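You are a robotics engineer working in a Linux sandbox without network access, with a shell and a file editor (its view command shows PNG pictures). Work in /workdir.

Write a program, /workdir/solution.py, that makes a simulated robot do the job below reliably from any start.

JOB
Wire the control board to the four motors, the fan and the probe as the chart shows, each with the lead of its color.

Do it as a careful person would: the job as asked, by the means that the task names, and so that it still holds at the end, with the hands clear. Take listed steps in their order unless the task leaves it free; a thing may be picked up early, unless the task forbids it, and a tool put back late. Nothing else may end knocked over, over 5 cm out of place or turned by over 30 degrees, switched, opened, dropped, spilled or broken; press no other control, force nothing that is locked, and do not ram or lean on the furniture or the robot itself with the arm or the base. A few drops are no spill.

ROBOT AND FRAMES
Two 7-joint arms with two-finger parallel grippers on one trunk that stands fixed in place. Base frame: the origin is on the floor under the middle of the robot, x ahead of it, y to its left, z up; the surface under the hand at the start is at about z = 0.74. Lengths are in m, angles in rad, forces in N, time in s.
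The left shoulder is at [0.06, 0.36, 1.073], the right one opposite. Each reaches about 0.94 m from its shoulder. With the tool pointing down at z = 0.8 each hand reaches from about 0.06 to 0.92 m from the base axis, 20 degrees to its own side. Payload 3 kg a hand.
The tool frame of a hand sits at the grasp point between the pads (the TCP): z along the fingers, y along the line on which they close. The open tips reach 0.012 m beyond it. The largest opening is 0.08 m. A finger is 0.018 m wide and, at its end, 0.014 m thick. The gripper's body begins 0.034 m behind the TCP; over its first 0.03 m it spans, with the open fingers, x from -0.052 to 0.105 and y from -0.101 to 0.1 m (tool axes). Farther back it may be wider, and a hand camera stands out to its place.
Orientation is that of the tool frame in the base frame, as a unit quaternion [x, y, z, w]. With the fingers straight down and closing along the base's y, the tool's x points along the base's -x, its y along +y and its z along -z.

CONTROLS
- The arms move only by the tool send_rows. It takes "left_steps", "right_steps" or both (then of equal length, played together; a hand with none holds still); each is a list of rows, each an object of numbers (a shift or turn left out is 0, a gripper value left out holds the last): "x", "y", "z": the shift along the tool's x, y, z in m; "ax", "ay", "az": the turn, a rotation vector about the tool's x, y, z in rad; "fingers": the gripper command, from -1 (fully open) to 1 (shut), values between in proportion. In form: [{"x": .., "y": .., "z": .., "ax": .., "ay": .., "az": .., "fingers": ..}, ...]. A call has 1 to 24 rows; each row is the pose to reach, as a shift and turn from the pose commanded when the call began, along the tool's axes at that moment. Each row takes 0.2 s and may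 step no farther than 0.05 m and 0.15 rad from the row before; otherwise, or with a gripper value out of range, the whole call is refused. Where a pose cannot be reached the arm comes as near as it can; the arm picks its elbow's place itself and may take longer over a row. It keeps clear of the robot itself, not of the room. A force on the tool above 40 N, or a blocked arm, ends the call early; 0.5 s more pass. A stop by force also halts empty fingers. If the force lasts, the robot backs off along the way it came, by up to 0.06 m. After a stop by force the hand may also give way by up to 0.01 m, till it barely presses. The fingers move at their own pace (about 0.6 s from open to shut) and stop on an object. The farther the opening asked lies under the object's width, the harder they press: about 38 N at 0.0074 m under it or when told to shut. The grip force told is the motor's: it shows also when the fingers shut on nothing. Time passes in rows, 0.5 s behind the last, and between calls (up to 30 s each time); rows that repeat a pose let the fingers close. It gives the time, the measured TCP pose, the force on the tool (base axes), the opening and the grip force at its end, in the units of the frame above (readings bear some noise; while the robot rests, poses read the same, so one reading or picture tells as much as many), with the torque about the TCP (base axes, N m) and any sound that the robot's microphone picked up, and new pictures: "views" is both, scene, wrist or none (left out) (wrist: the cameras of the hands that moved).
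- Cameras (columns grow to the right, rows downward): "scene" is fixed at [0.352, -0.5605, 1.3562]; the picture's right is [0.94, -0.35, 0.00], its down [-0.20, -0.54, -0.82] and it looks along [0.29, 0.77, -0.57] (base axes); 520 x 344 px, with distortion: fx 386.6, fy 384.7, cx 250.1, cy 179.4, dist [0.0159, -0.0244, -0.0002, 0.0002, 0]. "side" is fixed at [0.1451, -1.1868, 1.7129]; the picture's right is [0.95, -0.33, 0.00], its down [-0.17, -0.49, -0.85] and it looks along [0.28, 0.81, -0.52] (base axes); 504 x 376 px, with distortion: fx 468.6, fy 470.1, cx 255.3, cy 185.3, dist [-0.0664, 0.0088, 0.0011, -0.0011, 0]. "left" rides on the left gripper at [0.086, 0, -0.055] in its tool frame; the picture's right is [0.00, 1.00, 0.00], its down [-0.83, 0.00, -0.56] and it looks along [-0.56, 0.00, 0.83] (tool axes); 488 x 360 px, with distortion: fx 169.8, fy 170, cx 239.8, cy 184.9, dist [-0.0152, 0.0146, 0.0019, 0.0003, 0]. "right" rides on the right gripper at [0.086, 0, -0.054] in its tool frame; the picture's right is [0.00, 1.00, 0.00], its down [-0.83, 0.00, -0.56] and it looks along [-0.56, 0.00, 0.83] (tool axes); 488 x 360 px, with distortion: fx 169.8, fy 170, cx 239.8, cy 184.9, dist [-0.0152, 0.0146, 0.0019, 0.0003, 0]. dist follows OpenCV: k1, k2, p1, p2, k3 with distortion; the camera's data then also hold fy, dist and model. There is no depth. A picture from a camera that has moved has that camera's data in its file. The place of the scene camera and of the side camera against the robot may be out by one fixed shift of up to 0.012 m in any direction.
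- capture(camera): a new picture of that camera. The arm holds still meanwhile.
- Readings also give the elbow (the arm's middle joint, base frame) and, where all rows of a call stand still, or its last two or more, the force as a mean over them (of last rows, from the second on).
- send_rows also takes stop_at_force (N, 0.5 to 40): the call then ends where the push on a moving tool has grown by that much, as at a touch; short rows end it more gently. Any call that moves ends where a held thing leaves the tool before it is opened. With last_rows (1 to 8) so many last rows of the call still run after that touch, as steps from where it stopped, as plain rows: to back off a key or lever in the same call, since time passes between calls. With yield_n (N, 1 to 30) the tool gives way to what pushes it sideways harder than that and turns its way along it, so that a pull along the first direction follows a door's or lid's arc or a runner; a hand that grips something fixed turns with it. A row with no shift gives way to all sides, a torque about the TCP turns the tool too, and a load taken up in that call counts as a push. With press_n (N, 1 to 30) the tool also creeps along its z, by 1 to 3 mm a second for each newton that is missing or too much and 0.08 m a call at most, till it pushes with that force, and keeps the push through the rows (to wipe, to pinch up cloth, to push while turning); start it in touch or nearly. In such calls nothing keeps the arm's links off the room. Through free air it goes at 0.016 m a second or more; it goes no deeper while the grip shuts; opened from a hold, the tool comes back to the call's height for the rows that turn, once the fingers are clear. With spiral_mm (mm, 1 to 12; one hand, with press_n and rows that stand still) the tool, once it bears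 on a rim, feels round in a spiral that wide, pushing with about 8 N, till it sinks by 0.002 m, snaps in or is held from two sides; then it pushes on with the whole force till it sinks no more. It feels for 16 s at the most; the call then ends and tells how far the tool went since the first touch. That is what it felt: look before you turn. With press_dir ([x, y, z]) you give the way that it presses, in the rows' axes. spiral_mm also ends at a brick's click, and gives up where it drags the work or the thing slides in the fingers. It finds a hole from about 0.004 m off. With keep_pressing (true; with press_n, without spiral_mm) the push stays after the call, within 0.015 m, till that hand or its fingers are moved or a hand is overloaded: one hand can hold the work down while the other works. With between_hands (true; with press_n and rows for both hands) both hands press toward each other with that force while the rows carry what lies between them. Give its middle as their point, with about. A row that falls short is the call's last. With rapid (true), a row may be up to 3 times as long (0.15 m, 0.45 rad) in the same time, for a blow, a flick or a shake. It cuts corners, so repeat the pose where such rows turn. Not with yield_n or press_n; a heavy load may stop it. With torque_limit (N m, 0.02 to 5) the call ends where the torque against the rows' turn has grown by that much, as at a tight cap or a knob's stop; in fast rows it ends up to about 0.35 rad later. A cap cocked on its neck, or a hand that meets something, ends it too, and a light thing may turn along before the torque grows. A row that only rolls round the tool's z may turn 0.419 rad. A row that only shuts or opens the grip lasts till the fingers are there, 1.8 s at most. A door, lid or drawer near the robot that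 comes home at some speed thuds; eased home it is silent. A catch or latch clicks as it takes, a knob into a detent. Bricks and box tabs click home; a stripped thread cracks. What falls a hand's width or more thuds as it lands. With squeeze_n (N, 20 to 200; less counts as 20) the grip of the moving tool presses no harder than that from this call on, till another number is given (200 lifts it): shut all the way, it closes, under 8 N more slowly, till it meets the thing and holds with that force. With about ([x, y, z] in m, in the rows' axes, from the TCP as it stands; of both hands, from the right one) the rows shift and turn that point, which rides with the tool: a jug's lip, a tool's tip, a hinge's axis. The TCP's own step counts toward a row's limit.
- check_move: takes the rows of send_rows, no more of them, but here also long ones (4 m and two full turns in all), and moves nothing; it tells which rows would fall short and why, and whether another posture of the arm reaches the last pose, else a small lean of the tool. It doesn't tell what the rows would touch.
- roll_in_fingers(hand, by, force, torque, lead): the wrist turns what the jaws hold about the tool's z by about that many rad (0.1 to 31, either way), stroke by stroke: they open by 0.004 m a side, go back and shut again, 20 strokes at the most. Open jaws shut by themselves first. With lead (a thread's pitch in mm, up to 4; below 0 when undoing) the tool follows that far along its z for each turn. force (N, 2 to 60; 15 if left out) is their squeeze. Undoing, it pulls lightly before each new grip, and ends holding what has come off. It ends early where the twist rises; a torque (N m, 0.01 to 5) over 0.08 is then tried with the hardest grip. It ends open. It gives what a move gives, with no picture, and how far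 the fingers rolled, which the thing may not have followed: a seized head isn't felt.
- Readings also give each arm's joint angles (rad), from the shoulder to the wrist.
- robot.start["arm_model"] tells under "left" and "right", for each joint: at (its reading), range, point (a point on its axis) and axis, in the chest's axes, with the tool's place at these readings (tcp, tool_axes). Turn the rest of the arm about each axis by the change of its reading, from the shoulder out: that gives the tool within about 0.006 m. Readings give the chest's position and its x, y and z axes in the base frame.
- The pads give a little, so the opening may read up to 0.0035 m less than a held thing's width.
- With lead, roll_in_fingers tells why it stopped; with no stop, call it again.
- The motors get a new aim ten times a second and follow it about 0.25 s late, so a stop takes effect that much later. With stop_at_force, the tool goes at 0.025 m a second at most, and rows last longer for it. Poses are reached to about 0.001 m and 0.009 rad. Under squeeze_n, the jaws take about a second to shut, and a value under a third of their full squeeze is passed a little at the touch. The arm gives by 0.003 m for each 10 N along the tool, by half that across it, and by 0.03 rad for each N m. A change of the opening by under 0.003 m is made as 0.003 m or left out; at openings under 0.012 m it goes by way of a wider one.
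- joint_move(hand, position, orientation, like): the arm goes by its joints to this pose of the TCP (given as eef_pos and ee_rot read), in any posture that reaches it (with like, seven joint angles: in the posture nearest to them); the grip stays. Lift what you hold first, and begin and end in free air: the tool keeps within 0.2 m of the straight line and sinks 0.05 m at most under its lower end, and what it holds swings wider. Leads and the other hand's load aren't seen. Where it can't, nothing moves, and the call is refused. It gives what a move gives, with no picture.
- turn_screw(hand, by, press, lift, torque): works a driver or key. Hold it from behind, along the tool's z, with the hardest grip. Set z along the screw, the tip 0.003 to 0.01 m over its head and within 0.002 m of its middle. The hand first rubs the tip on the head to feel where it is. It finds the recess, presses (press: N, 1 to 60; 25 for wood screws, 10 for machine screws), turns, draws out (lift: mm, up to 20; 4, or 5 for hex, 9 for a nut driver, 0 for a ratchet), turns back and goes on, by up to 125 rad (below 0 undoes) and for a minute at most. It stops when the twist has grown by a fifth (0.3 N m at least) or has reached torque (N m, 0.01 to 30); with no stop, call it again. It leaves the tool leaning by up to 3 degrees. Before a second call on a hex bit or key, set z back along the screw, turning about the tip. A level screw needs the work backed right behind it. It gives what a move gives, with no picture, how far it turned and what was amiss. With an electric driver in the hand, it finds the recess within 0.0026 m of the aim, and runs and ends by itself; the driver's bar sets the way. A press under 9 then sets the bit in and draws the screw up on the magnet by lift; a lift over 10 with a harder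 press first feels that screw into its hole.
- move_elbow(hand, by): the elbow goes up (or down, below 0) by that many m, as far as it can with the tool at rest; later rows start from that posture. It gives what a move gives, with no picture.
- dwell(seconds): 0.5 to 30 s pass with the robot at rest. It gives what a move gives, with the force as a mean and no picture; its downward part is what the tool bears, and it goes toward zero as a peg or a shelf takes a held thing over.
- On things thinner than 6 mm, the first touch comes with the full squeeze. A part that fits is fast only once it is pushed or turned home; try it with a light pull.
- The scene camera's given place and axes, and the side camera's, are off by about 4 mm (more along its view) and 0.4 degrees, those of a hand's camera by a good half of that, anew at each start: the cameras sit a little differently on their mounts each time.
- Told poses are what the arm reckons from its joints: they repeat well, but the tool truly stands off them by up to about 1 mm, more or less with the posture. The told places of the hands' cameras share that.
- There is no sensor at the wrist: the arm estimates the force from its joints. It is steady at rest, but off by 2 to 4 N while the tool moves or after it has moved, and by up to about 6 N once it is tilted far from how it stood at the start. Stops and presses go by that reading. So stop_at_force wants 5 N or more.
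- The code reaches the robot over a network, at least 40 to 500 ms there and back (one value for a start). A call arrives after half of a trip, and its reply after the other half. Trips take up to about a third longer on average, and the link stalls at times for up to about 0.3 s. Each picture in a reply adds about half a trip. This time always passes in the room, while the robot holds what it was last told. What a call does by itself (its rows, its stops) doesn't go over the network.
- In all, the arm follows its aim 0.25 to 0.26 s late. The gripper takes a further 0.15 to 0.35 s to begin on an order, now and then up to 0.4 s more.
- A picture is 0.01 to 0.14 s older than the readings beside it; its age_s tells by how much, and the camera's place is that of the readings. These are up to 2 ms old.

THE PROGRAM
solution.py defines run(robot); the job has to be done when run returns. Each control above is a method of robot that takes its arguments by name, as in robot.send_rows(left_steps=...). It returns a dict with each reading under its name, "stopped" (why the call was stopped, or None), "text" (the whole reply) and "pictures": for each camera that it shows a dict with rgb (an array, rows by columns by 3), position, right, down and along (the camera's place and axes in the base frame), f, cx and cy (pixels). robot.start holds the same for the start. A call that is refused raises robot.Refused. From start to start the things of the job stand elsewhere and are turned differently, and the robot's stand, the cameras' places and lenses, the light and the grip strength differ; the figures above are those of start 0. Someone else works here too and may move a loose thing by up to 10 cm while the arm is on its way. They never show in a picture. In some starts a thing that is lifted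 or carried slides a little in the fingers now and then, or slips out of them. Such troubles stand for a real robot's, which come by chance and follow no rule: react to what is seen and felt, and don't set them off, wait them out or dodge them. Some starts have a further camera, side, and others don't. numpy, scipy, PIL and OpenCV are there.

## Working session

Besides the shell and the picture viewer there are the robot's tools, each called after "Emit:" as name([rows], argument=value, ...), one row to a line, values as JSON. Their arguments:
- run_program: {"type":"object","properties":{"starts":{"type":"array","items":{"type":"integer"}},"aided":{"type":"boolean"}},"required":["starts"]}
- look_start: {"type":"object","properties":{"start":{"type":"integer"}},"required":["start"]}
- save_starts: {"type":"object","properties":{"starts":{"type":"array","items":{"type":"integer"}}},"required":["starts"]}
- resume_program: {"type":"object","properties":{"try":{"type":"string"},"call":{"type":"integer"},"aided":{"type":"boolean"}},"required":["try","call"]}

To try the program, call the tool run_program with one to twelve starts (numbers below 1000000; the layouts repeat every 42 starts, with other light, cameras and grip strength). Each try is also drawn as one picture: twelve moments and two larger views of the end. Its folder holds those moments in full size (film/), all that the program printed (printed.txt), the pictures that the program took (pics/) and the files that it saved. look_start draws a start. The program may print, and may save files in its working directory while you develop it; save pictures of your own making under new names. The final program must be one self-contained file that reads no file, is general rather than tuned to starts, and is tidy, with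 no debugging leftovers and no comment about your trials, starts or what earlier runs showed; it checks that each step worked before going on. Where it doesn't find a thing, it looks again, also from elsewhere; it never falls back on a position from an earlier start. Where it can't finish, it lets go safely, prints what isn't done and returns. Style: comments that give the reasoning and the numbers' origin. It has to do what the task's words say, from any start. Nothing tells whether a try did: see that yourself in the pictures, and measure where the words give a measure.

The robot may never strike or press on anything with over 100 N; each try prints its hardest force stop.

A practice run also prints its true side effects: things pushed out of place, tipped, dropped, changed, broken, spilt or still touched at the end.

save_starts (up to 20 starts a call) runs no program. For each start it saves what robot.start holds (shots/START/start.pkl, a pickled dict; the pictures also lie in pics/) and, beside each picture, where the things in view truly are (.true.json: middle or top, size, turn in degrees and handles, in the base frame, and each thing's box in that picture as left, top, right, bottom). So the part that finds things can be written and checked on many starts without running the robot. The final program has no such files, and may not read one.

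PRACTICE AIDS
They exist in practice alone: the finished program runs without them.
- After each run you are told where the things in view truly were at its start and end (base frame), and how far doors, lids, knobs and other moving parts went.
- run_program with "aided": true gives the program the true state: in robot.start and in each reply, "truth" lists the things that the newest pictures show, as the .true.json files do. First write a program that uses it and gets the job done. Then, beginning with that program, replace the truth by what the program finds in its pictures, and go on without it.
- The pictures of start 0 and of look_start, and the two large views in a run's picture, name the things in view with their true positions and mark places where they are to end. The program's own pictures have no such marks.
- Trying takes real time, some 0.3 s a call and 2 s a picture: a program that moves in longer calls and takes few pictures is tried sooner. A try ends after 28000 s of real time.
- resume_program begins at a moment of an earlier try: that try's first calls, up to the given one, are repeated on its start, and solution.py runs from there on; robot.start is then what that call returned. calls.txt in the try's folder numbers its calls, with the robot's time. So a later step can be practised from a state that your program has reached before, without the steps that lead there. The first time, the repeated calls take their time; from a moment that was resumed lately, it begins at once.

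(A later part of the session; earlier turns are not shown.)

```bash
cd /workdir && ls && wc -l src/* && cat runs/016_start23/trace.txt | cut -c1-260 | tail -120
```

```text
ba0.py
base0.py
build.py
devlog.py
ed.py
hack.py
lib.py
mont.py
pics
runs
sh.py
shots
show.py
solution.py
src
start0
t_c2.py
t_chart.py
t_chart0.py
t_elbow.py
t_fit.py
t_held.py
t_ins.py
t_lab0.py
t_ly.py
t_moved.py
t_occ.py
t_plug.py
t_put.py
t_rig.py
t_top.py
t_trap.py
t_trap2.py
t_word.py
t_x.py
tmp
tr.py
tr.sh
tr2.sh
util.py
   65 src/00_head.py
  138 src/10_view.py
  199 src/20_rig.py
  242 src/30_plug.py
  138 src/40_arm.py
  547 src/50_job.py
 1329 total
[7] tuck left -0.35 [ 18.   10.1 -30.2 244.7  18.2  33.9 -28.6] [ 0.3  0.6  0.1 -0.9  2.7  1.3]
[7] scan [('yellow', -72, 242, -60, 70), ('green', -140, 27, -31, 89)] {}
[8] scan [('orange', -152, -34, 26, 75), ('yellow', -73, 244, -70, 81), ('green', -141, 28, -30, 97), ('blue', -60, -121, 139, 60)] {}
[8] CONNECT green 0.018 left
[11] lying green [-140.4   28.1  -23.4] [-30.1  -2.9   2.5] 0.98 0.85
[11] grip True 0.0
[14] gap 0.0151
[17] held [-1.2 -0.5  1.3] [-1.2  2.4] 0.91 socket [ 0.  -0.6  1.2] 0.47
[18]    at [729.5 149.1 784.7] [729.5 149.4 785. ] [-2.2  0.5 -1. ] stops so far: 1, the hardest at 40 N
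[19]      left [-19.7  -0.5  -0.6] [-1.3, 1.8, -0.6] 0.0151 ["stopped in row 7 (left hand): the force on the tool changed by as much as was asked; the commanded pose now lies on the row's line, as far along as the tool got"]
[19]    at [733.8 148.8 784.4] [753.5 149.3 785. ] [-1.3  1.8 -0.6] stops so far: 1, the hardest at 40 N
stopped in row 7 (left hand): the force on the tool changed by as much as was asked; the commanded pose now lies on the row's line, as far along as the tool got
[19] push 16 False [ 0.3 -0.6 -0.6]
[20]    at [723.8 149.8 785.5] [723.5 149.5 785. ] [-1.2  1.1 -0.9] stops so far: 1, the hardest at 40 N
[21] held [-0.6 -0.2  0.8] [-0.3  2.5] 0.75 socket [-0.  -0.4  1.2] 0.48
[22]    at [728.9 149.5 785.2] [728.6 149.  784.8] [-1.9  2.2 -0.2] stops so far: 1, the hardest at 40 N
[23]      left [14.5 -0.9 -1.9] [-0.2, 0.5, -1.9] 0.0151 ['the left tool went since the first touch: [0.0092, -0.0011, -0.0012]', 'heard: snap', 'stopped in row 4 (left hand): it sank and bears again, or is held from two sides; the commanded pose is now the me
[23]    at [743.2 148.2 783. ] [728.7 149.1 784.9] [-0.2  0.5 -1.9] heard: snap
stops so far: 1, the hardest at 40 N
stopped in row 4 (left hand): it sank and bears again, or is held from two sides; the commanded pose is now the measured one
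[23] push 28 True [-0.2  0.5 -1.9]
[24]    at [743.2 148.2 783. ] [743.2 148.2 783. ] [-0.8  0.9 -1.2] stops so far: 1, the hardest at 40 N
[26] scan [('orange', -153, -32, 30, 90), ('yellow', -73, 244, -70, 81), ('blue', -57, -123, -48, 69)] {}
[26] CONNECT blue -0.17 left
[29] lying blue [ -60.5 -121.5  -20.6] [-43.8 -11.    3.1] 0.67 0.83
[29] grip True 0.94
[32] gap 0.0151
[35] held [ 0.7 -0.3  1.8] [-0.1  1.4] 1.0 socket [ 0.  -0.8  0.8] 0.78
[36]    at [725.9 -47.6 782.7] [726.  -47.8 783.2] [-1.4  1.2 -0.9] stops so far: 1, the hardest at 40 N
[37]      left [-18.9  -0.3   0.3] [-4.5, -0.1, 0.2] 0.0149 ["stopped in row 9 (left hand): the force on the tool changed by as much as was asked; the commanded pose now lies on the row's line, as far along as the tool got"]
[37]    at [731.1 -48.2 783.5] [750.  -47.9 783.2] [-4.5 -0.1  0.2] stops so far: 1, the hardest at 40 N
stopped in row 9 (left hand): the force on the tool changed by as much as was asked; the commanded pose now lies on the row's line, as far along as the tool got
[37] push 16 False [ 1.1 -0.3  0.3]
[38]      left [-19.1  -0.5  -0.8] [-3.7, 0.8, -1.2] 0.0149 ["stopped in row 8 (left hand): the force on the tool changed by as much as was asked; the commanded pose now lies on the row's line, as far along as the tool got"]
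[38]    at [730.9 -48.4 782.4] [750.  -47.9 783.2] [-3.7  0.8 -1.2] stops so far: 1, the hardest at 40 N
stopped in row 8 (left hand): the force on the tool changed by as much as was asked; the commanded pose now lies on the row's line, as far along as the tool got
[38] push 30 False [ 0.9 -0.5 -0.8]
[39]    at [720.9 -47.5 783.9] [720.  -47.8 783.2] [-0.5  0.5  0.5] stops so far: 1, the hardest at 40 N
[40] held [0.3 0.  1.8] [0.  1.4] 0.88 socket [ 0.  -1.   0.8] 0.78
[41]    at [726.1 -48.2 783.2] [726.  -48.8 782.8] [-1.8  1.9  0.4] stops so far: 1, the hardest at 40 N
[42]      left [14.4  3.2  1.1] [-2.6, 3.6, 3.3] 0.0149 ['the left tool went since the first touch: [0.0095, 0.0035, 0.0002]', 'heard: snap', 'stopped in row 4 (left hand): it sank and bears again, or is held from two sides; the commanded pose is now the measu
[42]    at [740.4 -45.4 784. ] [726.  -48.6 782.9] [-2.6  3.6  3.3] heard: snap
stops so far: 1, the hardest at 40 N
stopped in row 4 (left hand): it sank and bears again, or is held from two sides; the commanded pose is now the measured one
[42] push 28 True [-2.6  3.6  3.3]
[43]    at [740.6 -45.5 782.7] [740.4 -45.4 784. ] [-2.1  1.7 -0.1] stops so far: 1, the hardest at 40 N
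[48] CHECK -0.09 white [-0.2 -0.5  0.5] 0.72
[48] CHECK 0.09 red [0.6 0.3 0.1] 1.0
[48] CHECK 0.17 green [ 1.2 -0.5 -0.3] 0.77
[48] CHECK -0.32 white [-0.7 -0.1 -1.4] 0.81
[48] CHECK 0.32 red [0.  0.6 0.3] 1.0
[48] CHECK -0.24 orange [-1.4 -0.4 -0.6] 1.0
[48] CHECK -0.17 blue [ 1.   0.3 -2.3] 1.0
[48] CHECK -0.018 blue [ 1.5 -1.5  0.3] 0.97
[48] CHECK 0.054 yellow [-0.  -0.4  1.1] 1.0
[48] CHECK 0.018 green [ 1.5 -0.3  0.8] 1.0
[50] RESULT 10 32 1122.8
[50] Not done: the yellow lead is not in 0.245.
[50] Not done: the orange lead is not in -0.054.
```

```bash
cd /workdir && cat src/00_head.py src/40_arm.py
```

```text
"""Wire a control board to four motors, a fan and a probe as the chart behind them shows."""
from collections import Counter, namedtuple
from contextlib import suppress
from functools import cached_property
from itertools import combinations, pairwise, permutations

import cv2
import numpy as np
from scipy import ndimage
from scipy.optimize import least_squares, linear_sum_assignment
from scipy.spatial.transform import Rotation

UP = np.array([0.0, 0.0, 1.0])

# The hand. Sizes are from the robot's description, or measured in its own camera's pictures.
LEAN = np.radians(15)
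ELBOW_TWIST = -0.2  # the third joint; below zero the elbow leans inward
WIDE_OPEN = 0.08
HOVER = 0.088  # TCP over the bench: the fingers clear seated plugs, the hand's body clears the rig
OVER_RIG = 0.125  # the fingers clear the probe, the rig's tallest part
CARRY_HEIGHT = 0.066  # a held plug clears the seated ones by 10 mm
PAD_CORNER = (0.0098, 0.0089, -0.0053)  # tool frame; y counts from the pad's gripping face

# The rig, measured in rectified close-ups. Its frame: origin on the socket face in the middle of
# the board, at socket height; x into the face, y to the left, z up.
TABLE_ABOUT = 0.74
BENCH_DEPTH = 0.32  # the bench ends a little farther than this in front of the sockets
SOCKET_HEIGHT = 0.030
SOCKET_RIM = (0.0124, 0.0090)  # the thin bright rim round each socket
PORTS = (0.090, 0.054, 0.018, -0.018, -0.054, -0.090)  # y of the board's sockets
DEVICES = (0.315, 0.245, 0.175, -0.175, -0.245, -0.315)  # y of the devices' sockets
LABEL_RISE = 0.019  # a label's middle over its socket
PCB_SIZE, PCB_MIDDLE = (0.218, 0.072), (0.044, 0.0, 0.023)
NAMES = ("X", "Y", "Z", "E", "FAN", "PROBE")
CHART_NAMES = ("X MOTOR", "Y MOTOR", "Z MOTOR", "E MOTOR", "FAN", "PROBE")

# Colors, once a picture is scaled so that the bench top reads TABLE_RGB:
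# hue and its tolerance in degrees, and the saturation half way between bench or wood and plastic.
TABLE_RGB = np.array([0.90, 1.0, 1.065], np.float32)
HUES = {"red": (3, 11, 0.52), "orange": (24, 10, 0.60), "yellow": (46, 11, 0.60),
        "green": (128, 38, 0.30), "blue": (214, 14, 0.52)}
COLORS = (*HUES, "white")

# A plug, measured in close-ups. Its frame: origin in the middle of the colored body, x to the nose.
BODY = np.array([0.014, 0.008, 0.007])  # half sizes
NOSE_LENGTH = 0.009
TIP = BODY[0] + NOSE_LENGTH
SLEEVE_END = -0.025  # where the cord leaves the black sleeve
NOSE_BOX = ([BODY[0], -0.005, -0.003], [TIP - 0.0003, 0.005, 0.003])
SLEEVE_BOX = ([SLEEVE_END - 0.01, -0.004, -0.003], [-BODY[0], 0.004, 0.003])  # with the cord's start
CORD_LENGTH, CORD_RADIUS = 0.42, 0.002
GRIP = np.array([-0.0035, 0.0, 0.011])  # the TCP; the fingertips end over cords that lie on the bench
AROUND_PLUG = 0.023  # finger opening: 3.5 mm to spare on each side, too little for a cord
AROUND_CORD = 0.014
SET_FREE = 0.04  # a plug that its cord swings round cannot jam in this opening
EDGE_ROUNDING = 0.0003  # the rounded edges pull the outline in by this much
PLANK = (-0.008, 0.365)  # front edge and half length of the plank under the rig
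RIG_BOX = ([0.0, -PLANK[1], -SOCKET_HEIGHT], [0.1, PLANK[1], 0.072])  # all that stands on the plank
FINGER_ROW = 222  # the fingertips begin past this row of a hand's picture
PLUG_GAPS = (0.0143, 0.0162)  # what the opening reads on a plug's body and nothing else
ON_SIDE_GAPS = (0.0123, 0.0143)  # the same across its height
EMPTY = 0.0015  # a cord still reads 0.0025
SURE = 0.65  # no other thing matches a plug this well
MOST_TRIES = 7
MOST_STEPS = 60


# ----------------------------------------------------------------------------------------- arms
class Snag(Exception):
    """A step did not work out."""


class Arm:
    """One arm with its camera. A hand's pose is a Frame at the TCP whose x points the way the
    camera looks and whose pitch is the fingers' lean."""

    TOOL = np.diag([-1.0, 1.0, -1.0])  # the tool's axes in that frame

    def __init__(self, robot, name, side):
        self.robot, self.name, self.side = robot, name, side
        self.shoulder = np.add(robot.start["chest position"], [0.06, side * 0.36, 0.0])
        self.rest = Frame([0.6, side * 0.47, 1.0], 0.0, LEAN)
        self.rig = None
        self.mounts = []
        self.heard_pop = False  # the sound of a plug that is pulled out
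        self.note(robot.start)
        self.aim = self.pose

    def note(self, reply):
        self.reply = reply
        self.heard_pop |= "pop" in reply.get("text", "")
        axes = Rotation.from_quat(reply[self.name + "_ee_rot"]).as_matrix() @ self.TOOL
        yaw, pitch, roll = Rotation.from_matrix(axes).as_euler("ZYX")
        self.pose = Frame(reply[self.name + "_eef_pos"], yaw, -pitch, roll)
        self.gap = reply[self.name + "_finger_gap"]
        self.force = np.array(reply[self.name + "_force"])
        picture = reply.get("pictures", {}).get(self.name)
        if picture and self.gap > 0.078 and len(self.mounts) < 7:
            mount = measure_mount(picture, self.pose.origin, axes @ self.TOOL, self.gap)
            if mount is not None:
                self.mounts.append(mount)

    def view(self):
        """The picture that came with the last move."""
        mount = np.median(self.mounts, axis=0) if self.mounts else np.zeros(4)
        return View(self.reply["pictures"][self.name], mount)

    def spare_reach(self, pose):
        """How much farther the arm could stretch. The lengths are those of the arm's model: the
        wrist lies 0.207 m behind the TCP and 0.088 m aside, at most 0.712 m from the shoulder."""
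        up = pose.axes[:, 2]
        out = pose.origin + 0.207 * up - self.shoulder
        return 0.712 - np.hypot(out @ up, np.linalg.norm(np.cross(out, up)) - 0.088)

    def reaches(self, pose, spare=0.0):
        """Whether the arm gets there. Its last joint ends 119 degrees outward of the arm's line."""
        x, y, _ = pose.origin - self.shoulder
        twist = self.side * (pose.yaw - np.arctan2(y, x))
        return self.spare_reach(pose) > spare and twist < np.radians(105) and abs(pose.yaw) < np.radians(150)

    def move(self, *poses, step=0.045, gap=None, settle=0, **options):
        """Go through the poses, step metres to a row. False if the move was stopped."""
        path, last = [], self.aim
        for pose in poses:
            a, b = last.numbers, pose.numbers
            count = max(np.linalg.norm((b - a)[:3]) / step, np.abs(b - a)[3:].sum() / 0.14, 1)
            path += [Frame.of(x) for x in np.linspace(a, b, int(np.ceil(count)) + 1)[1:]]
            last = pose
        path += [last] * settle
        views = options.pop("views", "none")
        for first in range(0, len(path), 24):
            part, tool = path[first:first + 24], self.aim.axes @ self.TOOL
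            rows = []
            for pose in part:
                turn = Rotation.from_matrix(tool.T @ pose.axes @ self.TOOL).as_rotvec()
                values = np.r_[(pose.origin - self.aim.origin) @ tool, turn]
                rows.append(dict(zip(("x", "y", "z", "ax", "ay", "az"), map(float, values))))
                if gap is not None:
                    rows[-1]["fingers"] = float(1 - 2 * gap / WIDE_OPEN)
            try:
                self.note(self.robot.send_rows(**{self.name + "_steps": rows}, **options,
                                               views=views if first + 24 >= len(path) else "none"))
            except self.robot.Refused as refusal:
                raise Snag(f"a move was refused: {refusal}") from refusal
            trace_move(self, part[-1])
            if self.reply["stopped"]:
                self.aim = self.pose
                return False
            # Rows count from the pose last commanded, which a stop sets to about where the tool
            # is. Leaning toward the readings keeps their noise at those stops from adding up.
            miss = np.clip(self.pose.numbers - part[-1].numbers, -0.01, 0.01)
            free = np.linalg.norm(self.force) < 6 and "out of reach" not in self.reply["text"]
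            self.aim = Frame.of(part[-1].numbers + free * miss * (0.3 if np.abs(miss[:3]).max() < 0.002 else 0.7))
        return True

    def reach(self, *poses, **options):
        """A move that has to arrive."""
        if not self.move(*poses, **options):
            raise Snag(f"the {self.name} hand was stopped")
        if np.linalg.norm(self.pose.origin - poses[-1].origin) > 0.01:
            raise Snag(f"the {self.name} hand fell short")

    def travel(self, pose, **options):
        """Take the empty hand somewhere, over the plugs; over the rig too, if the fingers are past its face."""
        ends = self.aim, pose
        fingers = np.vstack([end.point(grid([-0.009, 0.009], [-0.06, 0.06], [0])) for end in ends])
        height = OVER_RIG if self.rig and self.rig.local(fingers)[:, 0].max() > 0.003 else HOVER
        if not self.move(*(end.at_height(height) for end in ends if end.height < height - 0.01), pose, **options):
            self.move(ends[0].at_height(max(ends[0].height, OVER_RIG)), step=0.01, stop_at_force=12)
            raise Snag(f"the {self.name} hand was stopped")

    def look(self, pose, gap=WIDE_OPEN):
        """A picture from that pose, or from as near to it as the arm reaches."""
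        while self.spare_reach(pose) < 0:
            pose = pose.shifted(0.01 * (self.shoulder - pose.origin) * [1, 1, 0])
        self.travel(pose, gap=gap, settle=2, views="wrist")
        return self.view()

    def tuck_elbow(self):
        """Move by move the elbow wanders; bring it back a little inward, away from the room."""
        joints = np.array(self.reply[self.name + "_joint angles"])
        drift = joints[2] - ELBOW_TWIST
        if abs(drift) > 0.25:
            joints[[0, 2]] += drift, -drift
            orientation = Rotation.from_matrix(self.aim.axes @ self.TOOL).as_quat()
            with suppress(self.robot.Refused):
                self.note(self.robot.joint_move(hand=self.name, position=self.aim.origin.tolist(),
                                                orientation=orientation.tolist(), like=joints.tolist()))
            trace("tuck", self.name, drift, np.array(self.reply[self.name + "_joint angles"]) * 100, (self.pose.numbers - self.aim.numbers) * 1000)

    def set_gap(self, gap):
        self.move(self.aim, gap=gap, settle=1)


class Hold(namedtuple("Hold", "offset turn tilt")):
    """How a plug sits in a hand: its middle in the hand's frame, its yaw and pitch less the hand's."""

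    def plug(self, hand):
        return Frame(hand.point(self.offset), hand.yaw + self.turn, hand.pitch + self.tilt)

    def hand(self, plug):
        angles = plug.yaw - self.turn, plug.pitch - self.tilt
        return Frame(plug.origin - axes_at(*angles) @ self.offset, *angles)
```

```bash
cd /workdir && sed -n 1,420p src/50_job.py
```

```text
# -------------------------------------------------------------------------------------- the job
Sighting = namedtuple("Sighting", "color plug score")
Grip = namedtuple("Grip", "cost pose gap on_body")


def grip_pose(plug, turn=0.0, roll=0.0):
    """The hand's pose for gripping a plug. Past 22 degrees of lean the camera meets the bench."""
    lean = np.clip(LEAN + np.sign(np.cos(turn)) * plug.pitch, np.radians(5), np.radians(22))
    return Frame(plug.origin + GRIP[0] * plug.ahead + (GRIP[2] + 0.008 * abs(roll)) * UP,
                 plug.yaw + turn, lean, roll)


def turns_about(*angles):
    """No turn, and these angles either way."""
    return [0.0] + [side * angle for angle in angles for side in (-1, 1)]


def hand_points(gap):
    """Points on the fingers and under the hand's body and camera, in the hand's frame."""
    fingers = [grid([-0.009, 0, 0.009], side * (gap / 2 + np.linspace(0, thick, 3)), [z])
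               for side in (-1, 1) for thick, z in ((0.014, -0.012), (0.014, 0.002), (0.026, 0.02))]
    return np.vstack([grid([-0.03, 0, 0.035], np.linspace(-0.1, 0.1, 21), [0.034]),
                      grid([-0.105, -0.07], np.linspace(-0.025, 0.025, 5), [0.034]), *fingers])


class Job:
    def __init__(self, robot):
        self.arms = Arm(robot, "left", 1), Arm(robot, "right", -1)
        self.busy = self.arms[0]
        self.rig = None
        self.probe = None  # its y
        self.wanted = {}  # a socket's y -> the color of its lead
        self.names = {}  # by socket
        self.seated = set()
        self.tries = Counter()  # by socket
        self.spent = {}  # by socket: whether the grip that last led to nothing was on the body
        self.loose = []  # the loose plugs, as last seen
        self.on_top = Counter()  # by pair of colors: the signs that the first lies on the second
        self.overview = None

    # ---- sharing the bench between the arms
    def take(self, arm):
        """Clear the bench for one arm."""
        for other in self.arms:
            if other is not arm and distance(other.aim, other.rest) > 0.02:
                other.travel(other.rest)
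        self.busy = arm
        return arm

    def arm_for(self, *poses):
        """The arm that reaches all the poses, or None; the busy one, unless it has to stretch."""
        spare = {arm: min(arm.spare_reach(pose) for pose in poses) for arm in self.arms}
        return max((arm for arm in self.arms if all(map(arm.reaches, poses))), default=None,
                   key=lambda arm: (min(spare[arm], 0.025), arm is self.busy))

    def nearest_arm(self, pose):
        return max(self.arms, key=lambda arm: arm.spare_reach(pose))

    def pose(self, x, y, height, lean=LEAN):
        """A hand's pose that faces the rig, in the rig's x and y, that high over the bench."""
        return Frame(self.rig.point([x, y, height - SOCKET_HEIGHT]), self.rig.yaw, lean)

    def look(self, pose):
        return self.take(self.arm_for(pose) or self.nearest_arm(pose)).look(pose)

    # ---- what is to be wired
    def find_rig(self):
        for arm in self.arms:
            arm.look(arm.rest)
            arm.tuck_elbow()
        for x, y, z in ((0.62, 0.16, 0.97), (0.55, 0.3, 1.0), (0.55, -0.1, 1.0), (0.5, 0.1, 1.08)):
            self.overview = self.look(Frame([x, y, z], 0.0, np.radians(25)))
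            self.rig = find_board(self.overview)
            if self.rig:
                return
        raise Snag("the board was not found")

    def face_views(self, back=0.02, aside=0.0):
        """For each socket a close picture that shows it."""
        views = {}
        for group in (DEVICES[:3], PORTS, DEVICES[3:]):
            view = self.look(self.pose(-back, np.mean(group) + aside, 0.085))
            views.update({y: view for y in group})
        return views

    def read_sockets(self):
        """Measure the rig closely; gives name -> y for the board's ports and for the devices."""
        for back, aside in ((0.02, 0.0), (0.03, 0.015), (0.015, -0.015), (0.045, 0.0)):
            views = self.face_views(back, aside)
            # The middle sockets come first: there a wrong turn of the rig matters least.
            for ys, reach in ((PORTS[2:4], 0.012), (PORTS, 0.008), (PORTS + DEVICES, 0.006)):
                found = [(views[y], y, *find_socket(views[y], self.rig, y, reach)) for y in ys]
                found = [sighting[:3] for sighting in found if sighting[3] > 0.4]
                if found:
                    self.rig, misses = fit_rig(self.rig, found)
            trace("rig", self.rig.origin * 1000, self.rig.yaw, misses.max())
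            labels = [read_labels(self.rig, {y: views[y] for y in ys}) for ys in (PORTS, DEVICES)]
            if len(found) > 8 and all(labels):
                return labels
        raise Snag("the sockets and their labels could not be made out")

    def read_chart(self):
        for x, y, height in ((0.0, -0.02, 0.25), (-0.03, -0.02, 0.26), (0.02, 0.0, 0.24), (0.0, -0.05, 0.26)):
            view = self.look(self.pose(x, y, height, np.radians(42)))
            view.table_rgb = self.overview.table_rgb
            rows = read_chart(view)
            if rows:
                return rows
        raise Snag("the chart could not be read")

    def sockets(self, color):
        return sorted(y for y, wanted in self.wanted.items() if wanted == color)

    def open_sockets(self, color):
        return [y for y in self.sockets(color) if y not in self.seated]

    def plug_at(self, y, depth=NOSE_LENGTH, rise=0.0):
        """A plug whose tip is that deep in a socket."""
        return Frame(self.rig.point([depth - TIP, y, rise]), self.rig.yaw)

    # ---- which plug is next
    def find(self, view, color, least):
        """The loose plugs of a color that a view shows."""
        seated = [self.plug_at(y) for y in self.sockets(color) if y in self.seated]
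        return [Sighting(color, plug, score) for score, plug in find_plugs(view, self.rig, color, seated)
                if score > least]

    def scan(self, x, y, height=0.19, lean=LEAN):
        """Look down on the bench from there, and bring the list of loose plugs up to date."""
        view = self.overview = self.look(self.pose(x, y, height, lean))
        self.busy.tuck_elbow()
        loose, untouched = [], []
        for color in filter(self.open_sockets, COLORS):
            found = self.find(view, color, 0.4)
            if len(found) > 1 and len(self.open_sockets(color)) == 2:
                untouched.append(found[0])
            # A plug that is no longer seen may only be hidden; it is kept, but with less trust.
            found += [old._replace(score=old.score * (0.45 if plain_to_see(view, self.rig, [old.plug.origin], 40)[0] else 1))
                      for old in self.loose if old.color == color
                      and all(distance(old.plug, new.plug) > 0.02 for new in found)]
            # Among plugs that are sure enough the fresh sightings stay in front.
            loose += sorted(found, key=lambda seen: -min(seen.score, SURE))[:len(self.open_sockets(color))]
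        self.loose = loose
        for upper, lower in permutations(untouched, 2):
            if distance(upper.plug, lower.plug) < 0.3:
                self.on_top[upper.color, lower.color] += crossings(view, self.rig, upper.color, lower.color)
        trace("scan", [(s.color, *np.r_[self.rig.local(s.plug.origin)[:2] * 1000, np.degrees(s.plug.yaw), s.score * 100].round().astype(int).tolist()) for s in loose], {k: int(v) for k, v in self.on_top.items() if v})

    def search(self, x, *station):
        """Scan along the bench till no plug is missing."""
        here = self.rig.local(self.busy.aim.origin)[1]
        for y in sorted((-0.3, 0.0, 0.3), key=lambda y: abs(y - here)):
            if sum(seen.score > 0.5 for seen in self.loose) < len(self.wanted) - len(self.seated):
                self.scan(x, y, *station)

    def other_end(self, seen, y):
        """The plug at the other end of a lead whose given plug is to go into socket y."""
        return next((other.plug for other in self.loose if other.color == seen.color and other is not seen),
                    self.plug_at(sum(self.sockets(seen.color)) - y))

    def hindrance(self, first, then):
        """How much wiring one lead gets in the way of another, by dragging it along or by covering
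        or brushing its plugs."""
        final = cord_course(*map(self.plug_at, self.sockets(first)))
        ends = [seen.plug for seen in self.loose if seen.color == first]
        now = cord_course(*sorted(ends, key=lambda plug: plug.origin[1])) if len(ends) == 2 else final
        cost = 1.5 * (self.on_top[then, first] > self.on_top[first, then])
        for seen in self.loose:
            if seen.color == then:
                gaps = np.linalg.norm((np.linspace(final, now, 12) - seen.plug.origin)[..., :2], axis=2).min(1)
                cost += ramp(gaps[0], 0.04, 0.012) + 0.4 * ramp(gaps.min(), 0.025, 0.012)
        return cost

    def options(self):
        """What could be plugged in next: (cost, sighting, socket)."""
        colors = {seen.color for seen in self.loose}
        hindrances = {pair: self.hindrance(*pair) for pair in permutations(colors, 2)}
        orders = {order: sum(map(hindrances.get, combinations(order, 2))) for order in permutations(colors)}
        for seen in self.loose:
            sockets = self.open_sockets(seen.color)
            for y in sockets:
                partner = self.other_end(seen, y)
                cost = min(total for order, total in orders.items() if order[0] == seen.color)
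                cost += 1.5 * max(self.tries[y] - 2, 0) + 4 * ramp(seen.score, 0.5, 0.4)
                cost += distance(partner, self.plug_at(y))  # a long pull drags it
                if len(sockets) == 2:
                    # A lead is finished before the next is begun. Its left plug goes to the left
                    # socket, so the cord has no curl, and neither plug is carried over the other.
                    side = np.sign(y - np.mean(sockets))
                    left = np.cross(UP, seen.plug.ahead + partner.ahead)
                    cost += 2 + 0.5 * (self.tries[y] == 0)
                    cost += 5 * (side * (seen.plug.origin - partner.origin) @ left < 0)
                    cost += 3 * (side * (y - self.rig.local(partner.origin)[1]) < 0.035)
                    cost += 3 * (sum(other.color == seen.color for other in self.loose) < 2)
                if self.tries[y] < MOST_TRIES:
                    yield cost, seen, y

    def choose(self):
        """The next plug and its socket, from a fresh look over it; None if there is none."""
        def best():
            return min(self.options(), key=lambda option: option[0], default=(None,))[1:]

        for _ in range(3):
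            if best():
                x, y, _ = self.rig.local(best()[0].plug.origin)
                self.scan(np.clip(x - 0.04, -0.2, -0.13), y)
            self.search(-0.17)
            if not best() or best()[0].score < 0.5:
                self.search(-0.2, 0.24, 0.0)  # from higher up and to the bench's edge
                self.search(-0.05, 0.15, 0.0)  # steeply, into the foot of the rig
            elif abs(best()[0].plug.origin[1] - self.overview.position[1]) < 0.1:
                break
        return best()

    # ---- taking a plug
    def clearance(self, pose, gap=AROUND_PLUG, cord=0.0):
        """How far the hand stays over the rig, the plugs, and so much of each seated plug's cord."""
        points = pose.point(hand_points(gap))
        x, y, z = self.rig.local(points).T
        # Front, middle, half width and top of: plank, housings, probe, motor shafts, seated plugs.
        boxes = [(PLANK[0], 0.0, PLANK[1], -0.022), (0.0, 0.0, 0.34, 0.028), (0.008, self.probe, 0.008, 0.072)]
        boxes += [(0.012, at, 0.012, 0.048) for at in DEVICES]
        boxes += [(SLEEVE_END - BODY[0] - cord, at, BODY[1], BODY[2]) for at in self.seated]
        rises = [z[(x > front - 0.003) & (np.abs(y - at) < half + 0.003)] - top for front, at, half, top in boxes]
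        for seen in self.loose:
            x, y, z = seen.plug.local(points).T
            rises.append(z[(np.abs(x) < TIP - 0.002) & (np.abs(y) < BODY[1] + 0.001)] - BODY[2])
        return np.min(np.concatenate(rises), initial=1.0)

    def inspect(self, arm, color, plug):
        """Look at a plug from three sides: (the views, its frame)."""
        def look(ahead, left, height):
            yaw = np.clip(plug.yaw, -0.7, 0.7)
            pose = Frame(plug.origin + axes_at(yaw) @ [ahead, left, 0], yaw, LEAN).at_height(height)
            return arm.look(pose.shifted(max(0.01 - self.clearance(pose, SET_FREE), 0) * UP), AROUND_PLUG)

        for _ in range(3):  # it may have been moved meanwhile
            views = [look(0.02, 0, HOVER + 0.025)]
            found = sorted(self.find(views[0], color, 0.3), key=lambda seen: distance(seen.plug, plug) - 0.1 * min(seen.score, SURE))
            if not found:
                raise Snag("the plug is no longer there")
            old, plug = plug, found[0].plug
            if distance(plug, old) < 0.025:
                break
        views += [look(-0.02, left, HOVER) for left in (-0.055, 0.055)]
        score, plug = match_plug(views, color, plug.origin)
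        plug, met = refine_lying(views, color, plug)
        trace("lying", color, self.rig.local(plug.origin) * 1000, np.degrees(plug.numbers[3:]), score, met)
        if score < 0.3:
            raise Snag("the plug is not clearly seen")
        return views, plug

    def grips(self, views, color, plug):
        """The ways to take a plug. By the cord, or from the front, it can only be laid elsewhere."""
        between = grid(np.arange(-0.01, 0.011, 0.004), np.arange(-0.012, 0.013, 0.002), np.arange(-0.009, 0.03, 0.002))

        def crowding(pose):
            # A cord that runs right through the fingers fills 30 or more of these points.
            return 2.5 * ramp(in_other_leads(views, color, pose.point(between)).sum(), 5, 25)

        for about in (0.0, np.pi):
            least = crowding(grip_pose(plug, about)) + 0.4 * about
            # A plug that is gripped a little askew rights itself between the pads.
            for turn, roll, shift in grid(turns_about(0.25, 0.5), turns_about(0.17, 0.3), turns_about(0.002)):
                pose = grip_pose(plug, about + turn, roll).shifted(shift * plug.axes[:, 1])
                yield Grip(least + abs(turn) + 2 * abs(roll) + 50 * abs(shift), pose, AROUND_PLUG + 0.022 * abs(turn), True)
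        for spot in follow_cord(views, color, plug):
            origin = spot.at_height(max(spot.height + 0.008, 0.0125)).origin  # the tips just clear the bench
            least = 1.2 + 8 * distance(spot, plug) + crowding(Frame(origin, spot.yaw))
            for about, turn in grid([0, np.pi], turns_about(0.4)):
                pose = Frame(origin, spot.yaw + about + turn, LEAN / 2)
                yield Grip(least + 0.1 * about + abs(turn), pose, AROUND_CORD + 0.02 * abs(turn), False)

    def pick(self, arm, color, plug, y):
        """Take a plug, by its cord if need be: (how it is held, whether that is fit for plugging in)."""
        views, plug = self.inspect(arm, color, plug)
        grips = [grip for grip in self.grips(views, color, plug)
                 if arm.reaches(grip.pose, -0.002) and self.clearance(grip.pose, grip.gap) > 0]
        if not grips:
            raise Snag("there is no room for the hand")
        # The first 4 cm of a wired cord are too stiff to give way under a finger.
        grip = min(grips, key=lambda grip: grip.cost + 3 * (grip.on_body == self.spent.get(y))
                   + 1.5 * (self.clearance(grip.pose, grip.gap, 0.04) < 0))
        trace("grip", grip.on_body, grip.cost)
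        self.spent[y] = grip.on_body
        arm.travel(grip.pose.at_height(HOVER), gap=grip.gap)
        self.lower(arm, grip.pose)
        if arm.pose.origin[2] > grip.pose.origin[2] + 0.006:
            raise Snag("the fingers came down on something")
        arm.set_gap(0.0)
        trace("gap", arm.gap)
        if arm.gap < EMPTY:
            raise Snag("the fingers shut on nothing")
        square = grip.on_body and PLUG_GAPS[0] < arm.gap < PLUG_GAPS[1]
        offset, turn = arm.aim.local(plug.origin), plug.yaw - grip.pose.yaw
        if square and abs(turn) < np.pi / 2:
            return Hold(offset * [1, 0, 1], 0.0, plug.pitch - grip.pose.pitch), True
        return Hold(offset, turn, -grip.pose.pitch), False

    @staticmethod
    def lower(arm, pose):
        """Go down to a pose near the bench, the last 3 mm slowly enough for a soft touch."""
        arm.move(*(pose.shifted(rise * UP) for rise in np.linspace(0.003, 0, 5)), step=0.005, stop_at_force=8)

    def carry(self, arm, *poses, heights=(CARRY_HEIGHT,)):
        """Take what is held to above the poses, at the first of the heights that is clear, and
        backing off first if the rig is in the way. False if a cord that holds stopped it."""
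        def blocked(way):
            steps = (Frame.of(x) for a, b in pairwise(way) for x in np.linspace(a.numbers, b.numbers, round(distance(a, b) / 0.01), False))
            # A plug's tip stands 18 mm before the fingers.
            return sum(self.clearance(step.shifted(ahead * unit(step.yaw) - 0.008 * UP), arm.gap) < 0
                       for step in steps for ahead in (0, 0.018))

        ways = ([pose.at_height(height) for pose in (arm.aim, arm.aim.shifted(-back * self.rig.ahead), *poses)]
                for back in (0, 0.02, 0.04, 0.07, 0.11) for height in heights)
        return arm.move(*min(ways, key=blocked), step=0.01, stop_at_force=12)

    def bare_spot(self, arm, seen, partner, hold, y):
        """The hand's pose that lays the held plug where some arm can take it on to socket y."""
        view = self.overview
        leads = np.max([view.masks[name] for name in COLORS if name != seen.color], axis=0)
        patch = grid(np.arange(-0.033, 0.03, 0.003), np.arange(-0.036, 0.037, 0.002), [0])
        weights = np.exp(-0.5 * (patch[:, 1] / 0.016) ** 2)
        held = hold.plug(arm.aim)
        far_end = self.rig.local(partner.origin)
        side = np.sign(y - np.mean(self.sockets(seen.color)))
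        # Its cord would swing the plug back if it were turned far from how it lay.
        goal, pull, facing = y, 1, np.clip(seen.plug.yaw, -0.6, 0.6)
        if ON_SIDE_GAPS[0] < arm.gap < ON_SIDE_GAPS[1]:
            # A bent cord holds this plug on its side; drawn out and turned, it may let it tip over.
            goal, pull, facing = far_end[1] + side * 0.28, 12, -np.copysign(1.0, seen.plug.yaw)
        yaws = sorted(np.arange(-2.4, 2.5, 0.3), key=lambda yaw: abs(yaw - facing))
        options = []
        for spot in grid(np.arange(-0.22, -0.07, 0.02), np.arange(-0.42, 0.43, 0.01), [BODY[2] - SOCKET_HEIGHT]):
            plugs = (Frame(self.rig.point(spot), yaw) for yaw in yaws)
            plug = next((plug for plug in plugs if arm.reaches(hold.hand(plug))), None)
            if plug is None:
                continue
            pose = hold.hand(plug)
            pose = Frame(np.r_[pose.origin[:2], plug.origin[2] + GRIP[2]], pose.yaw, min(pose.pitch, LEAN))
            points, way = plug.point(patch), (plug.origin - held.origin) * [1, 1, 0]
            # Wired cords leave their sleeves at socket height and meet the bench 0.1 m farther on.
            raised = points + np.outer(ramp(self.rig.local(points)[:, 0], -0.14, -0.04) * SOCKET_HEIGHT - 0.005, UP)
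            crowd = np.where(in_sight(view, points), np.maximum(view.at(leads, points), view.at(leads, raised)), 0.06)
            onward = self.arm_for(grip_pose(plug).shifted([0.02, 0, 0]), self.pushed_home(y))
            cost = (7 * np.average(crowd, weights=weights) + 5 * (self.clearance(pose, SET_FREE) < 0)
                    + 2 * np.linalg.norm(way) + pull * np.hypot(spot[0] + 0.14, spot[1] - goal) + 0.2 * abs(plug.yaw - yaws[0])
                    + 3 * max(-way @ held.ahead, 0)  # a cord that is pushed back buckles
                    + (side * (spot - far_end)[1] < 0.04) + (np.linalg.norm(spot - far_end) > CORD_LENGTH - 0.06)
                    + 2 * (onward is None))
            options.append((cost, pose))
        cost, pose = min(options, key=lambda option: option[0])
        trace("put", self.rig.local(pose.origin) * 1000, np.degrees(pose.yaw), cost)
        return pose

    def put_down(self, arm, pose):
        """Lay what is held down at a pose of the hand, or as near to it as its cord allows."""
        origin = arm.aim
        # Low over the bench the cord slides along; higher up it would fold under the plug.
        arrived = self.carry(arm, pose, heights=(0.04, 0.052, CARRY_HEIGHT))
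        self.lower(arm, arm.aim.at_height(pose.height))
        arm.set_gap(SET_FREE if arrived else AROUND_PLUG)
        # A cord that was taken along may hang on a pad; it drops off where it came from.
        self.carry(arm, origin.shifted(-max(self.rig.local(origin.origin)[0] + 0.06, 0) * self.rig.ahead))
        arm.move(arm.aim.at_height(HOVER))
        arm.move(arm.aim, gap=WIDE_OPEN, settle=1, views="wrist")

    # ---- plugging in
    def pushed_home(self, y):
        """The pose that a hand is sent to for socket y; the arm gives by 8 mm under the push."""
        return grip_pose(self.plug_at(y, NOSE_LENGTH + 0.008))

    def push(self, arm, entry):
        """Push the held plug home; the hand is at entry when the tip is at the socket's mouth.

        A light push comes first, and the firm ones follow only if the tip has found the opening.
        """
        snapped = False
        for force in (16, 30, 30):
            arrived = arm.move(entry.shifted(0.02 * self.rig.ahead), step=0.0015, stop_at_force=force)
            snapped |= "snap" in arm.reply["text"]
            if arrived:
                arm.move(arm.pose)  # ends the push, as a stop does
            depth = (arm.pose.origin - entry.origin) @ self.rig.ahead
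            trace("push", force, snapped, (arm.pose.origin - entry.origin) * 1000)
            if depth < 0.001 or snapped and depth > NOSE_LENGTH:
                break
        return snapped

    def feel_in(self, arm):
        """Feel round for the opening with a plug that has missed it, and push it home."""
        way = self.rig.ahead @ arm.aim.axes @ arm.TOOL
        arm.move(arm.aim, settle=3, press_n=28, spiral_mm=4, press_dir=way.tolist())
        snapped = "heard: snap" in arm.reply["text"]
        arm.aim = arm.pose
        trace("push", 28, snapped, arm.force)
        return snapped

    def line_up(self, arm, color, hold, y):
        """The hand's pose that has the held plug's tip at the mouth of socket y.

        The plug is held a little low, so that one picture shows it and the socket over it.
        """
        arm.reach(hold.hand(self.plug_at(y, -0.02, -0.0065)), step=0.012, settle=2, views="wrist")
        view = arm.view()
        held, met = refine_held(view, color, hold.plug(arm.pose))
        socket, match = find_socket(view, self.rig, y, 0.004)
        trace("held", (held.origin - hold.plug(arm.pose).origin) * 1000, np.degrees([held.yaw, held.pitch]), met, "socket", (self.rig.local(socket) - [0, y, 0]) * 1000, match)
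        if met < 0.45 or np.any(np.abs(held.local(arm.pose.origin) - GRIP - [-0.002, 0, 0]) > [0.007, 0.003, 0.006]):
            raise Snag("the plug has slid in the fingers")
        if match < 0.3 + 80 * np.linalg.norm(self.rig.local(socket) - [0, y, 0]):
            socket = self.rig.point([0, y, 0])  # a poor match counts only where the socket should be
        hold = Hold(arm.pose.local(held.origin), 0.0, held.pitch - arm.pose.pitch)
        for pitch in np.radians([0, 2, -2, 4, -4, 6, -6]):
            entry = hold.hand(Frame(socket - axes_at(self.rig.yaw, pitch) @ [TIP, 0, 0], self.rig.yaw, pitch))
            if 8 < np.degrees(entry.pitch) < 27 and arm.spare_reach(entry.shifted(0.016 * self.rig.ahead)) > 0:
                return entry.shifted(arm.aim.origin - arm.pose.origin)
        raise Snag("the plug is tipped in the fingers")
```

```bash
cd /workdir && sed -n 420,560p src/50_job.py; cat build.py; cat devlog.py; cat hack.py
```

```text
        raise Snag("the plug is tipped in the fingers")

    def insert(self, arm, color, hold, y):
        if not self.carry(arm, *(hold.hand(self.plug_at(y, depth)) for depth in (-0.06, -0.02))):
            raise Snag("the plug did not get to its socket")
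        for again in (False, True):
            entry = self.line_up(arm, color, hold, y)
            arm.reach(entry.shifted(-0.012 * self.rig.ahead), entry.shifted(-0.004 * self.rig.ahead), step=0.006)
            if self.feel_in(arm) if again else self.push(arm, entry):
                self.seated.add(y)
                return
            arm.reach(entry.shifted(-0.01 * self.rig.ahead), step=0.004)
        raise Snag("the plug does not go in")

    def connect(self, seen, y):
        """Bring a plug into socket y or, failing that, to a better place for the next try."""
        grip = grip_pose(seen.plug, -np.clip(seen.plug.yaw, -0.25, 0.25))
        arm = self.take(self.arm_for(grip, self.pushed_home(y)) or self.arm_for(grip) or self.nearest_arm(grip))
        trace("CONNECT", seen.color, y, arm.name)
        partner = self.other_end(seen, y)
        self.loose = [other for other in self.loose if other is not seen]
        hold, fit = self.pick(arm, seen.color, seen.plug, y)
        try:
            if fit and arm.reaches(self.pushed_home(y)):
                arm.move(arm.aim.at_height(CARRY_HEIGHT), step=0.01, stop_at_force=12, settle=2, views="wrist")
                if cord_in_fingers(arm.view(), seen.color, arm.pose):
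                    raise Snag("another cord is caught between the fingers")
                del self.spent[y]
                self.insert(arm, seen.color, hold, y)
            elif fit or arm.gap < PLUG_GAPS[0]:
                del self.spent[y]
        finally:
            if y not in self.seated and arm.gap > EMPTY:
                self.put_down(arm, self.bare_spot(arm, seen, partner, hold, y))

    def let_go(self, arm):
        """Open the fingers as far as there is room, and draw them out upward."""
        if arm.gap < SET_FREE + 0.002:
            arm.set_gap(SET_FREE if self.clearance(arm.aim, SET_FREE) > 0 else max(AROUND_PLUG, arm.gap))
        arm.move(arm.aim.at_height(max(HOVER, arm.aim.height)), step=0.015)

    # ---- checking
    def shortfalls(self, aside):
        """By socket, how far its plug stands out; a plug that does not show there is left out."""
        views = self.face_views(aside=aside)
        shortfalls = {}
        for y in self.seated:
            home = self.plug_at(y)
            plug, met = refine_seated(views[y], self.wanted[y], home)
            trace("CHECK", y, self.wanted[y], home.local(plug.origin) * 1000, met)
            if met > 0.3:
                shortfalls[y] = -home.local(plug.origin)[0]
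        return shortfalls

    def press_home(self, y, shortfall):
        """Push again on a plug that stands out of its socket."""
        grip = grip_pose(self.plug_at(y, NOSE_LENGTH - shortfall))
        arm = self.take(self.arm_for(self.pushed_home(y)) or self.nearest_arm(grip))
        trace("PRESS SNAG", y, shortfall)
        arm.travel(grip.at_height(HOVER), gap=AROUND_PLUG)
        self.lower(arm, grip)
        arm.set_gap(0.0)
        self.push(arm, grip_pose(self.plug_at(y, 0.0)))
        self.let_go(arm)

    def check(self):
        """Look at the seated plugs; a socket whose plug is gone counts as open again."""
        # Plugs that are home read within 1.5 mm. One that doesn't is looked at from other sides.
        shortfalls = dict.fromkeys(self.seated, np.inf)
        for aside in (0.0, 0.03, -0.03):
            if max(shortfalls.values(), default=0.0) > 0.002:
                shortfalls.update({y: min(out, shortfalls[y]) for y, out in self.shortfalls(aside).items()})
        self.seated = {y for y, out in shortfalls.items() if out < NOSE_LENGTH}
        for y in sorted(self.seated):
            if shortfalls[y] > 0.002:
                self.press_home(y, shortfalls[y])

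    # ---- the whole job
    def read_task(self):
        self.find_rig()
        rows = self.read_chart()
        ports, devices = self.read_sockets()
        self.probe = devices["PROBE"]
        for arm in self.arms:
            arm.rig = self.rig
        for port, color, device in rows:
            self.wanted[ports[port]] = self.wanted[devices[device]] = color
            self.names.update({ports[port]: f"board port {port}", devices[device]: f"device {device}"})

    def step(self):
        """Do what comes next; False once there is nothing more to do."""
        if not self.wanted:
            self.read_task()
        choice = len(self.seated) < len(self.wanted) and self.choose()
        if choice:
            self.tries[choice[1]] += 1
            self.connect(*choice)
            self.let_go(self.busy)
        count = len(self.seated)
        if not choice or any(arm.heard_pop for arm in self.arms):
            for arm in self.arms:
                arm.heard_pop = False
            self.check()
        return bool(choice) or len(self.seated) < count

    def run(self):
        try:
            for _ in range(MOST_STEPS):
                try:
                    if not self.step():
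                        break
                except Snag as snag:
                    print(f"Trying again: {snag}.")
                    with suppress(Snag):
                        self.let_go(self.busy)
        finally:
            with suppress(Snag):
                self.let_go(self.busy)
                self.take(None)
        trace("RESULT", len(self.seated), sum(self.tries.values()), max(arm.reply["time"] for arm in self.arms))
        if not self.wanted:
            print("Not done: nothing is wired, as the chart or the sockets could not be read.")
        for y in self.wanted.keys() - self.seated:
            print(f"Not done: the {self.wanted[y]} lead is not in {self.names[y]}.")


def run(robot):
    Job(robot).run()
import sys,glob,re
s=''.join(open(f).read() for f in sorted(glob.glob('/workdir/src/*.py')))
if 'final' in sys.argv: s=re.sub(r'^ *trace(_move)?\(.*\n','',s,flags=re.M)
else: s+=open('/workdir/devlog.py').read()
if 'resume' in sys.argv:   # build.py resume RUN_START CALL : inject the job state of that moment
    r,st=sys.argv[2].split('_'); N=int(sys.argv[3]); T=open(f'/workdir/runs/{int(r):03d}_start{st}/trace.txt').read()
    m=re.search(r'rig \[(.*?)\] (\S+)',T); seated=[]
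    for q in re.finditer(r'\[(\d+)\] (CONNECT \w+ (\S+)|push \d+ True)',T):
        if q.group(3): y=float(q.group(3))
        elif int(q.group(1))<=N: seated.append(y)
    s+=f'''
def _rt(self):
    for arm in self.arms:
        arm.look(arm.rest); arm.look(arm.rest.shifted([0, 0, -0.03]))
    self.rig = Frame({[float(x)/1000 for x in m.group(1).split()]}, {m.group(2)}); self.probe = -0.315
    for arm in self.arms: arm.rig = self.rig
    for c, p, d in zip(['red','yellow','green','blue','orange','white'], PORTS, DEVICES):
        self.wanted[p] = self.wanted[d] = c; self.names[p] = p; self.names[d] = d
    self.seated = {{min(self.wanted, key=lambda k: abs(k - y)) for y in {seated}}}
Job.read_task = _rt
'''
if 'hack' in sys.argv: s+=open('/workdir/hack.py').read()
compile(s,'solution.py','exec'); open('/workdir/solution.py','w').write(s); print(len(s.split('\n')),'lines')


# ---- development wrapper (not part of the final program)
import pickle as _pk
np.set_printoptions(precision=1, suppress=True, linewidth=200)
def trace(*a):
    if a[0] != 'patches': print(*[round(float(x), 4 if abs(x) < 0.1 else 2) if isinstance(x, (float, np.floating)) else x for x in a])
def trace_move(arm, goal):
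    e = [l[:230] for l in arm.reply['text'].split('\n') if l and not l.startswith(('left_', 'right_', 'chest', 'time', 'left joints', 'right joints', 'stops so far'))]
    miss = (arm.pose.origin - goal.origin) * 1000
    if e or np.linalg.norm(miss) > 3: print('    ', arm.name, miss, arm.reply[arm.name + '_force'], arm.gap, e)
class _Log:
    def __init__(s, r):
        s._r = r; s.start = r.start; s.Refused = r.Refused; s.n = 0; s.f = open('log.pkl', 'wb'); s._put('start', {}, r.start)
    def _put(s, name, kw, o):
        d = dict(o); d['pictures'] = {c: dict(p, rgb=cv2.imencode('.png', p['rgb'])[1]) for c, p in o.get('pictures', {}).items()}
        _pk.dump((s.n, name, kw, d), s.f); s.f.flush()
    def __getattr__(s, name):
        def call(**kw):
            o = getattr(s._r, name)(**kw); s.n += 1; s._put(name, kw, o); return o
        return call
_run = run
def run(robot):
    import builtins, traceback
    lg = _Log(robot); out = open('trace.txt', 'w')
    globals()['print'] = lambda *a: builtins.print(f'[{lg.n}]', *a, file=out, flush=True)
    try:
        _run(lg)
    except Exception:
        builtins.print(traceback.format_exc(), file=out, flush=True)

_lu = Job.line_up
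def _l(self, arm, color, hold, y): return _lu(self, arm, color, hold, y).shifted([0, 0.001, 0.003] if color == 'green' else [0, -0.003, 0])
Job.line_up = _l
_rt0 = Job.read_task
def _r(self):
    _rt0(self); self.tries[0.245] = self.tries[-0.054] = 9; self.tries[0.018] = self.tries[-0.175] = 6
Job.read_task = _r
_tm = trace_move
def trace_move(arm, goal):
    _tm(arm, goal)
    if arm.pose.origin[0] > 0.72 and arm.pose.height < 0.06: print('   at', arm.pose.origin * 1000, goal.origin * 1000, arm.force, arm.reply['text'].split('chest axes')[1].split('\n', 1)[-1][:400])
```

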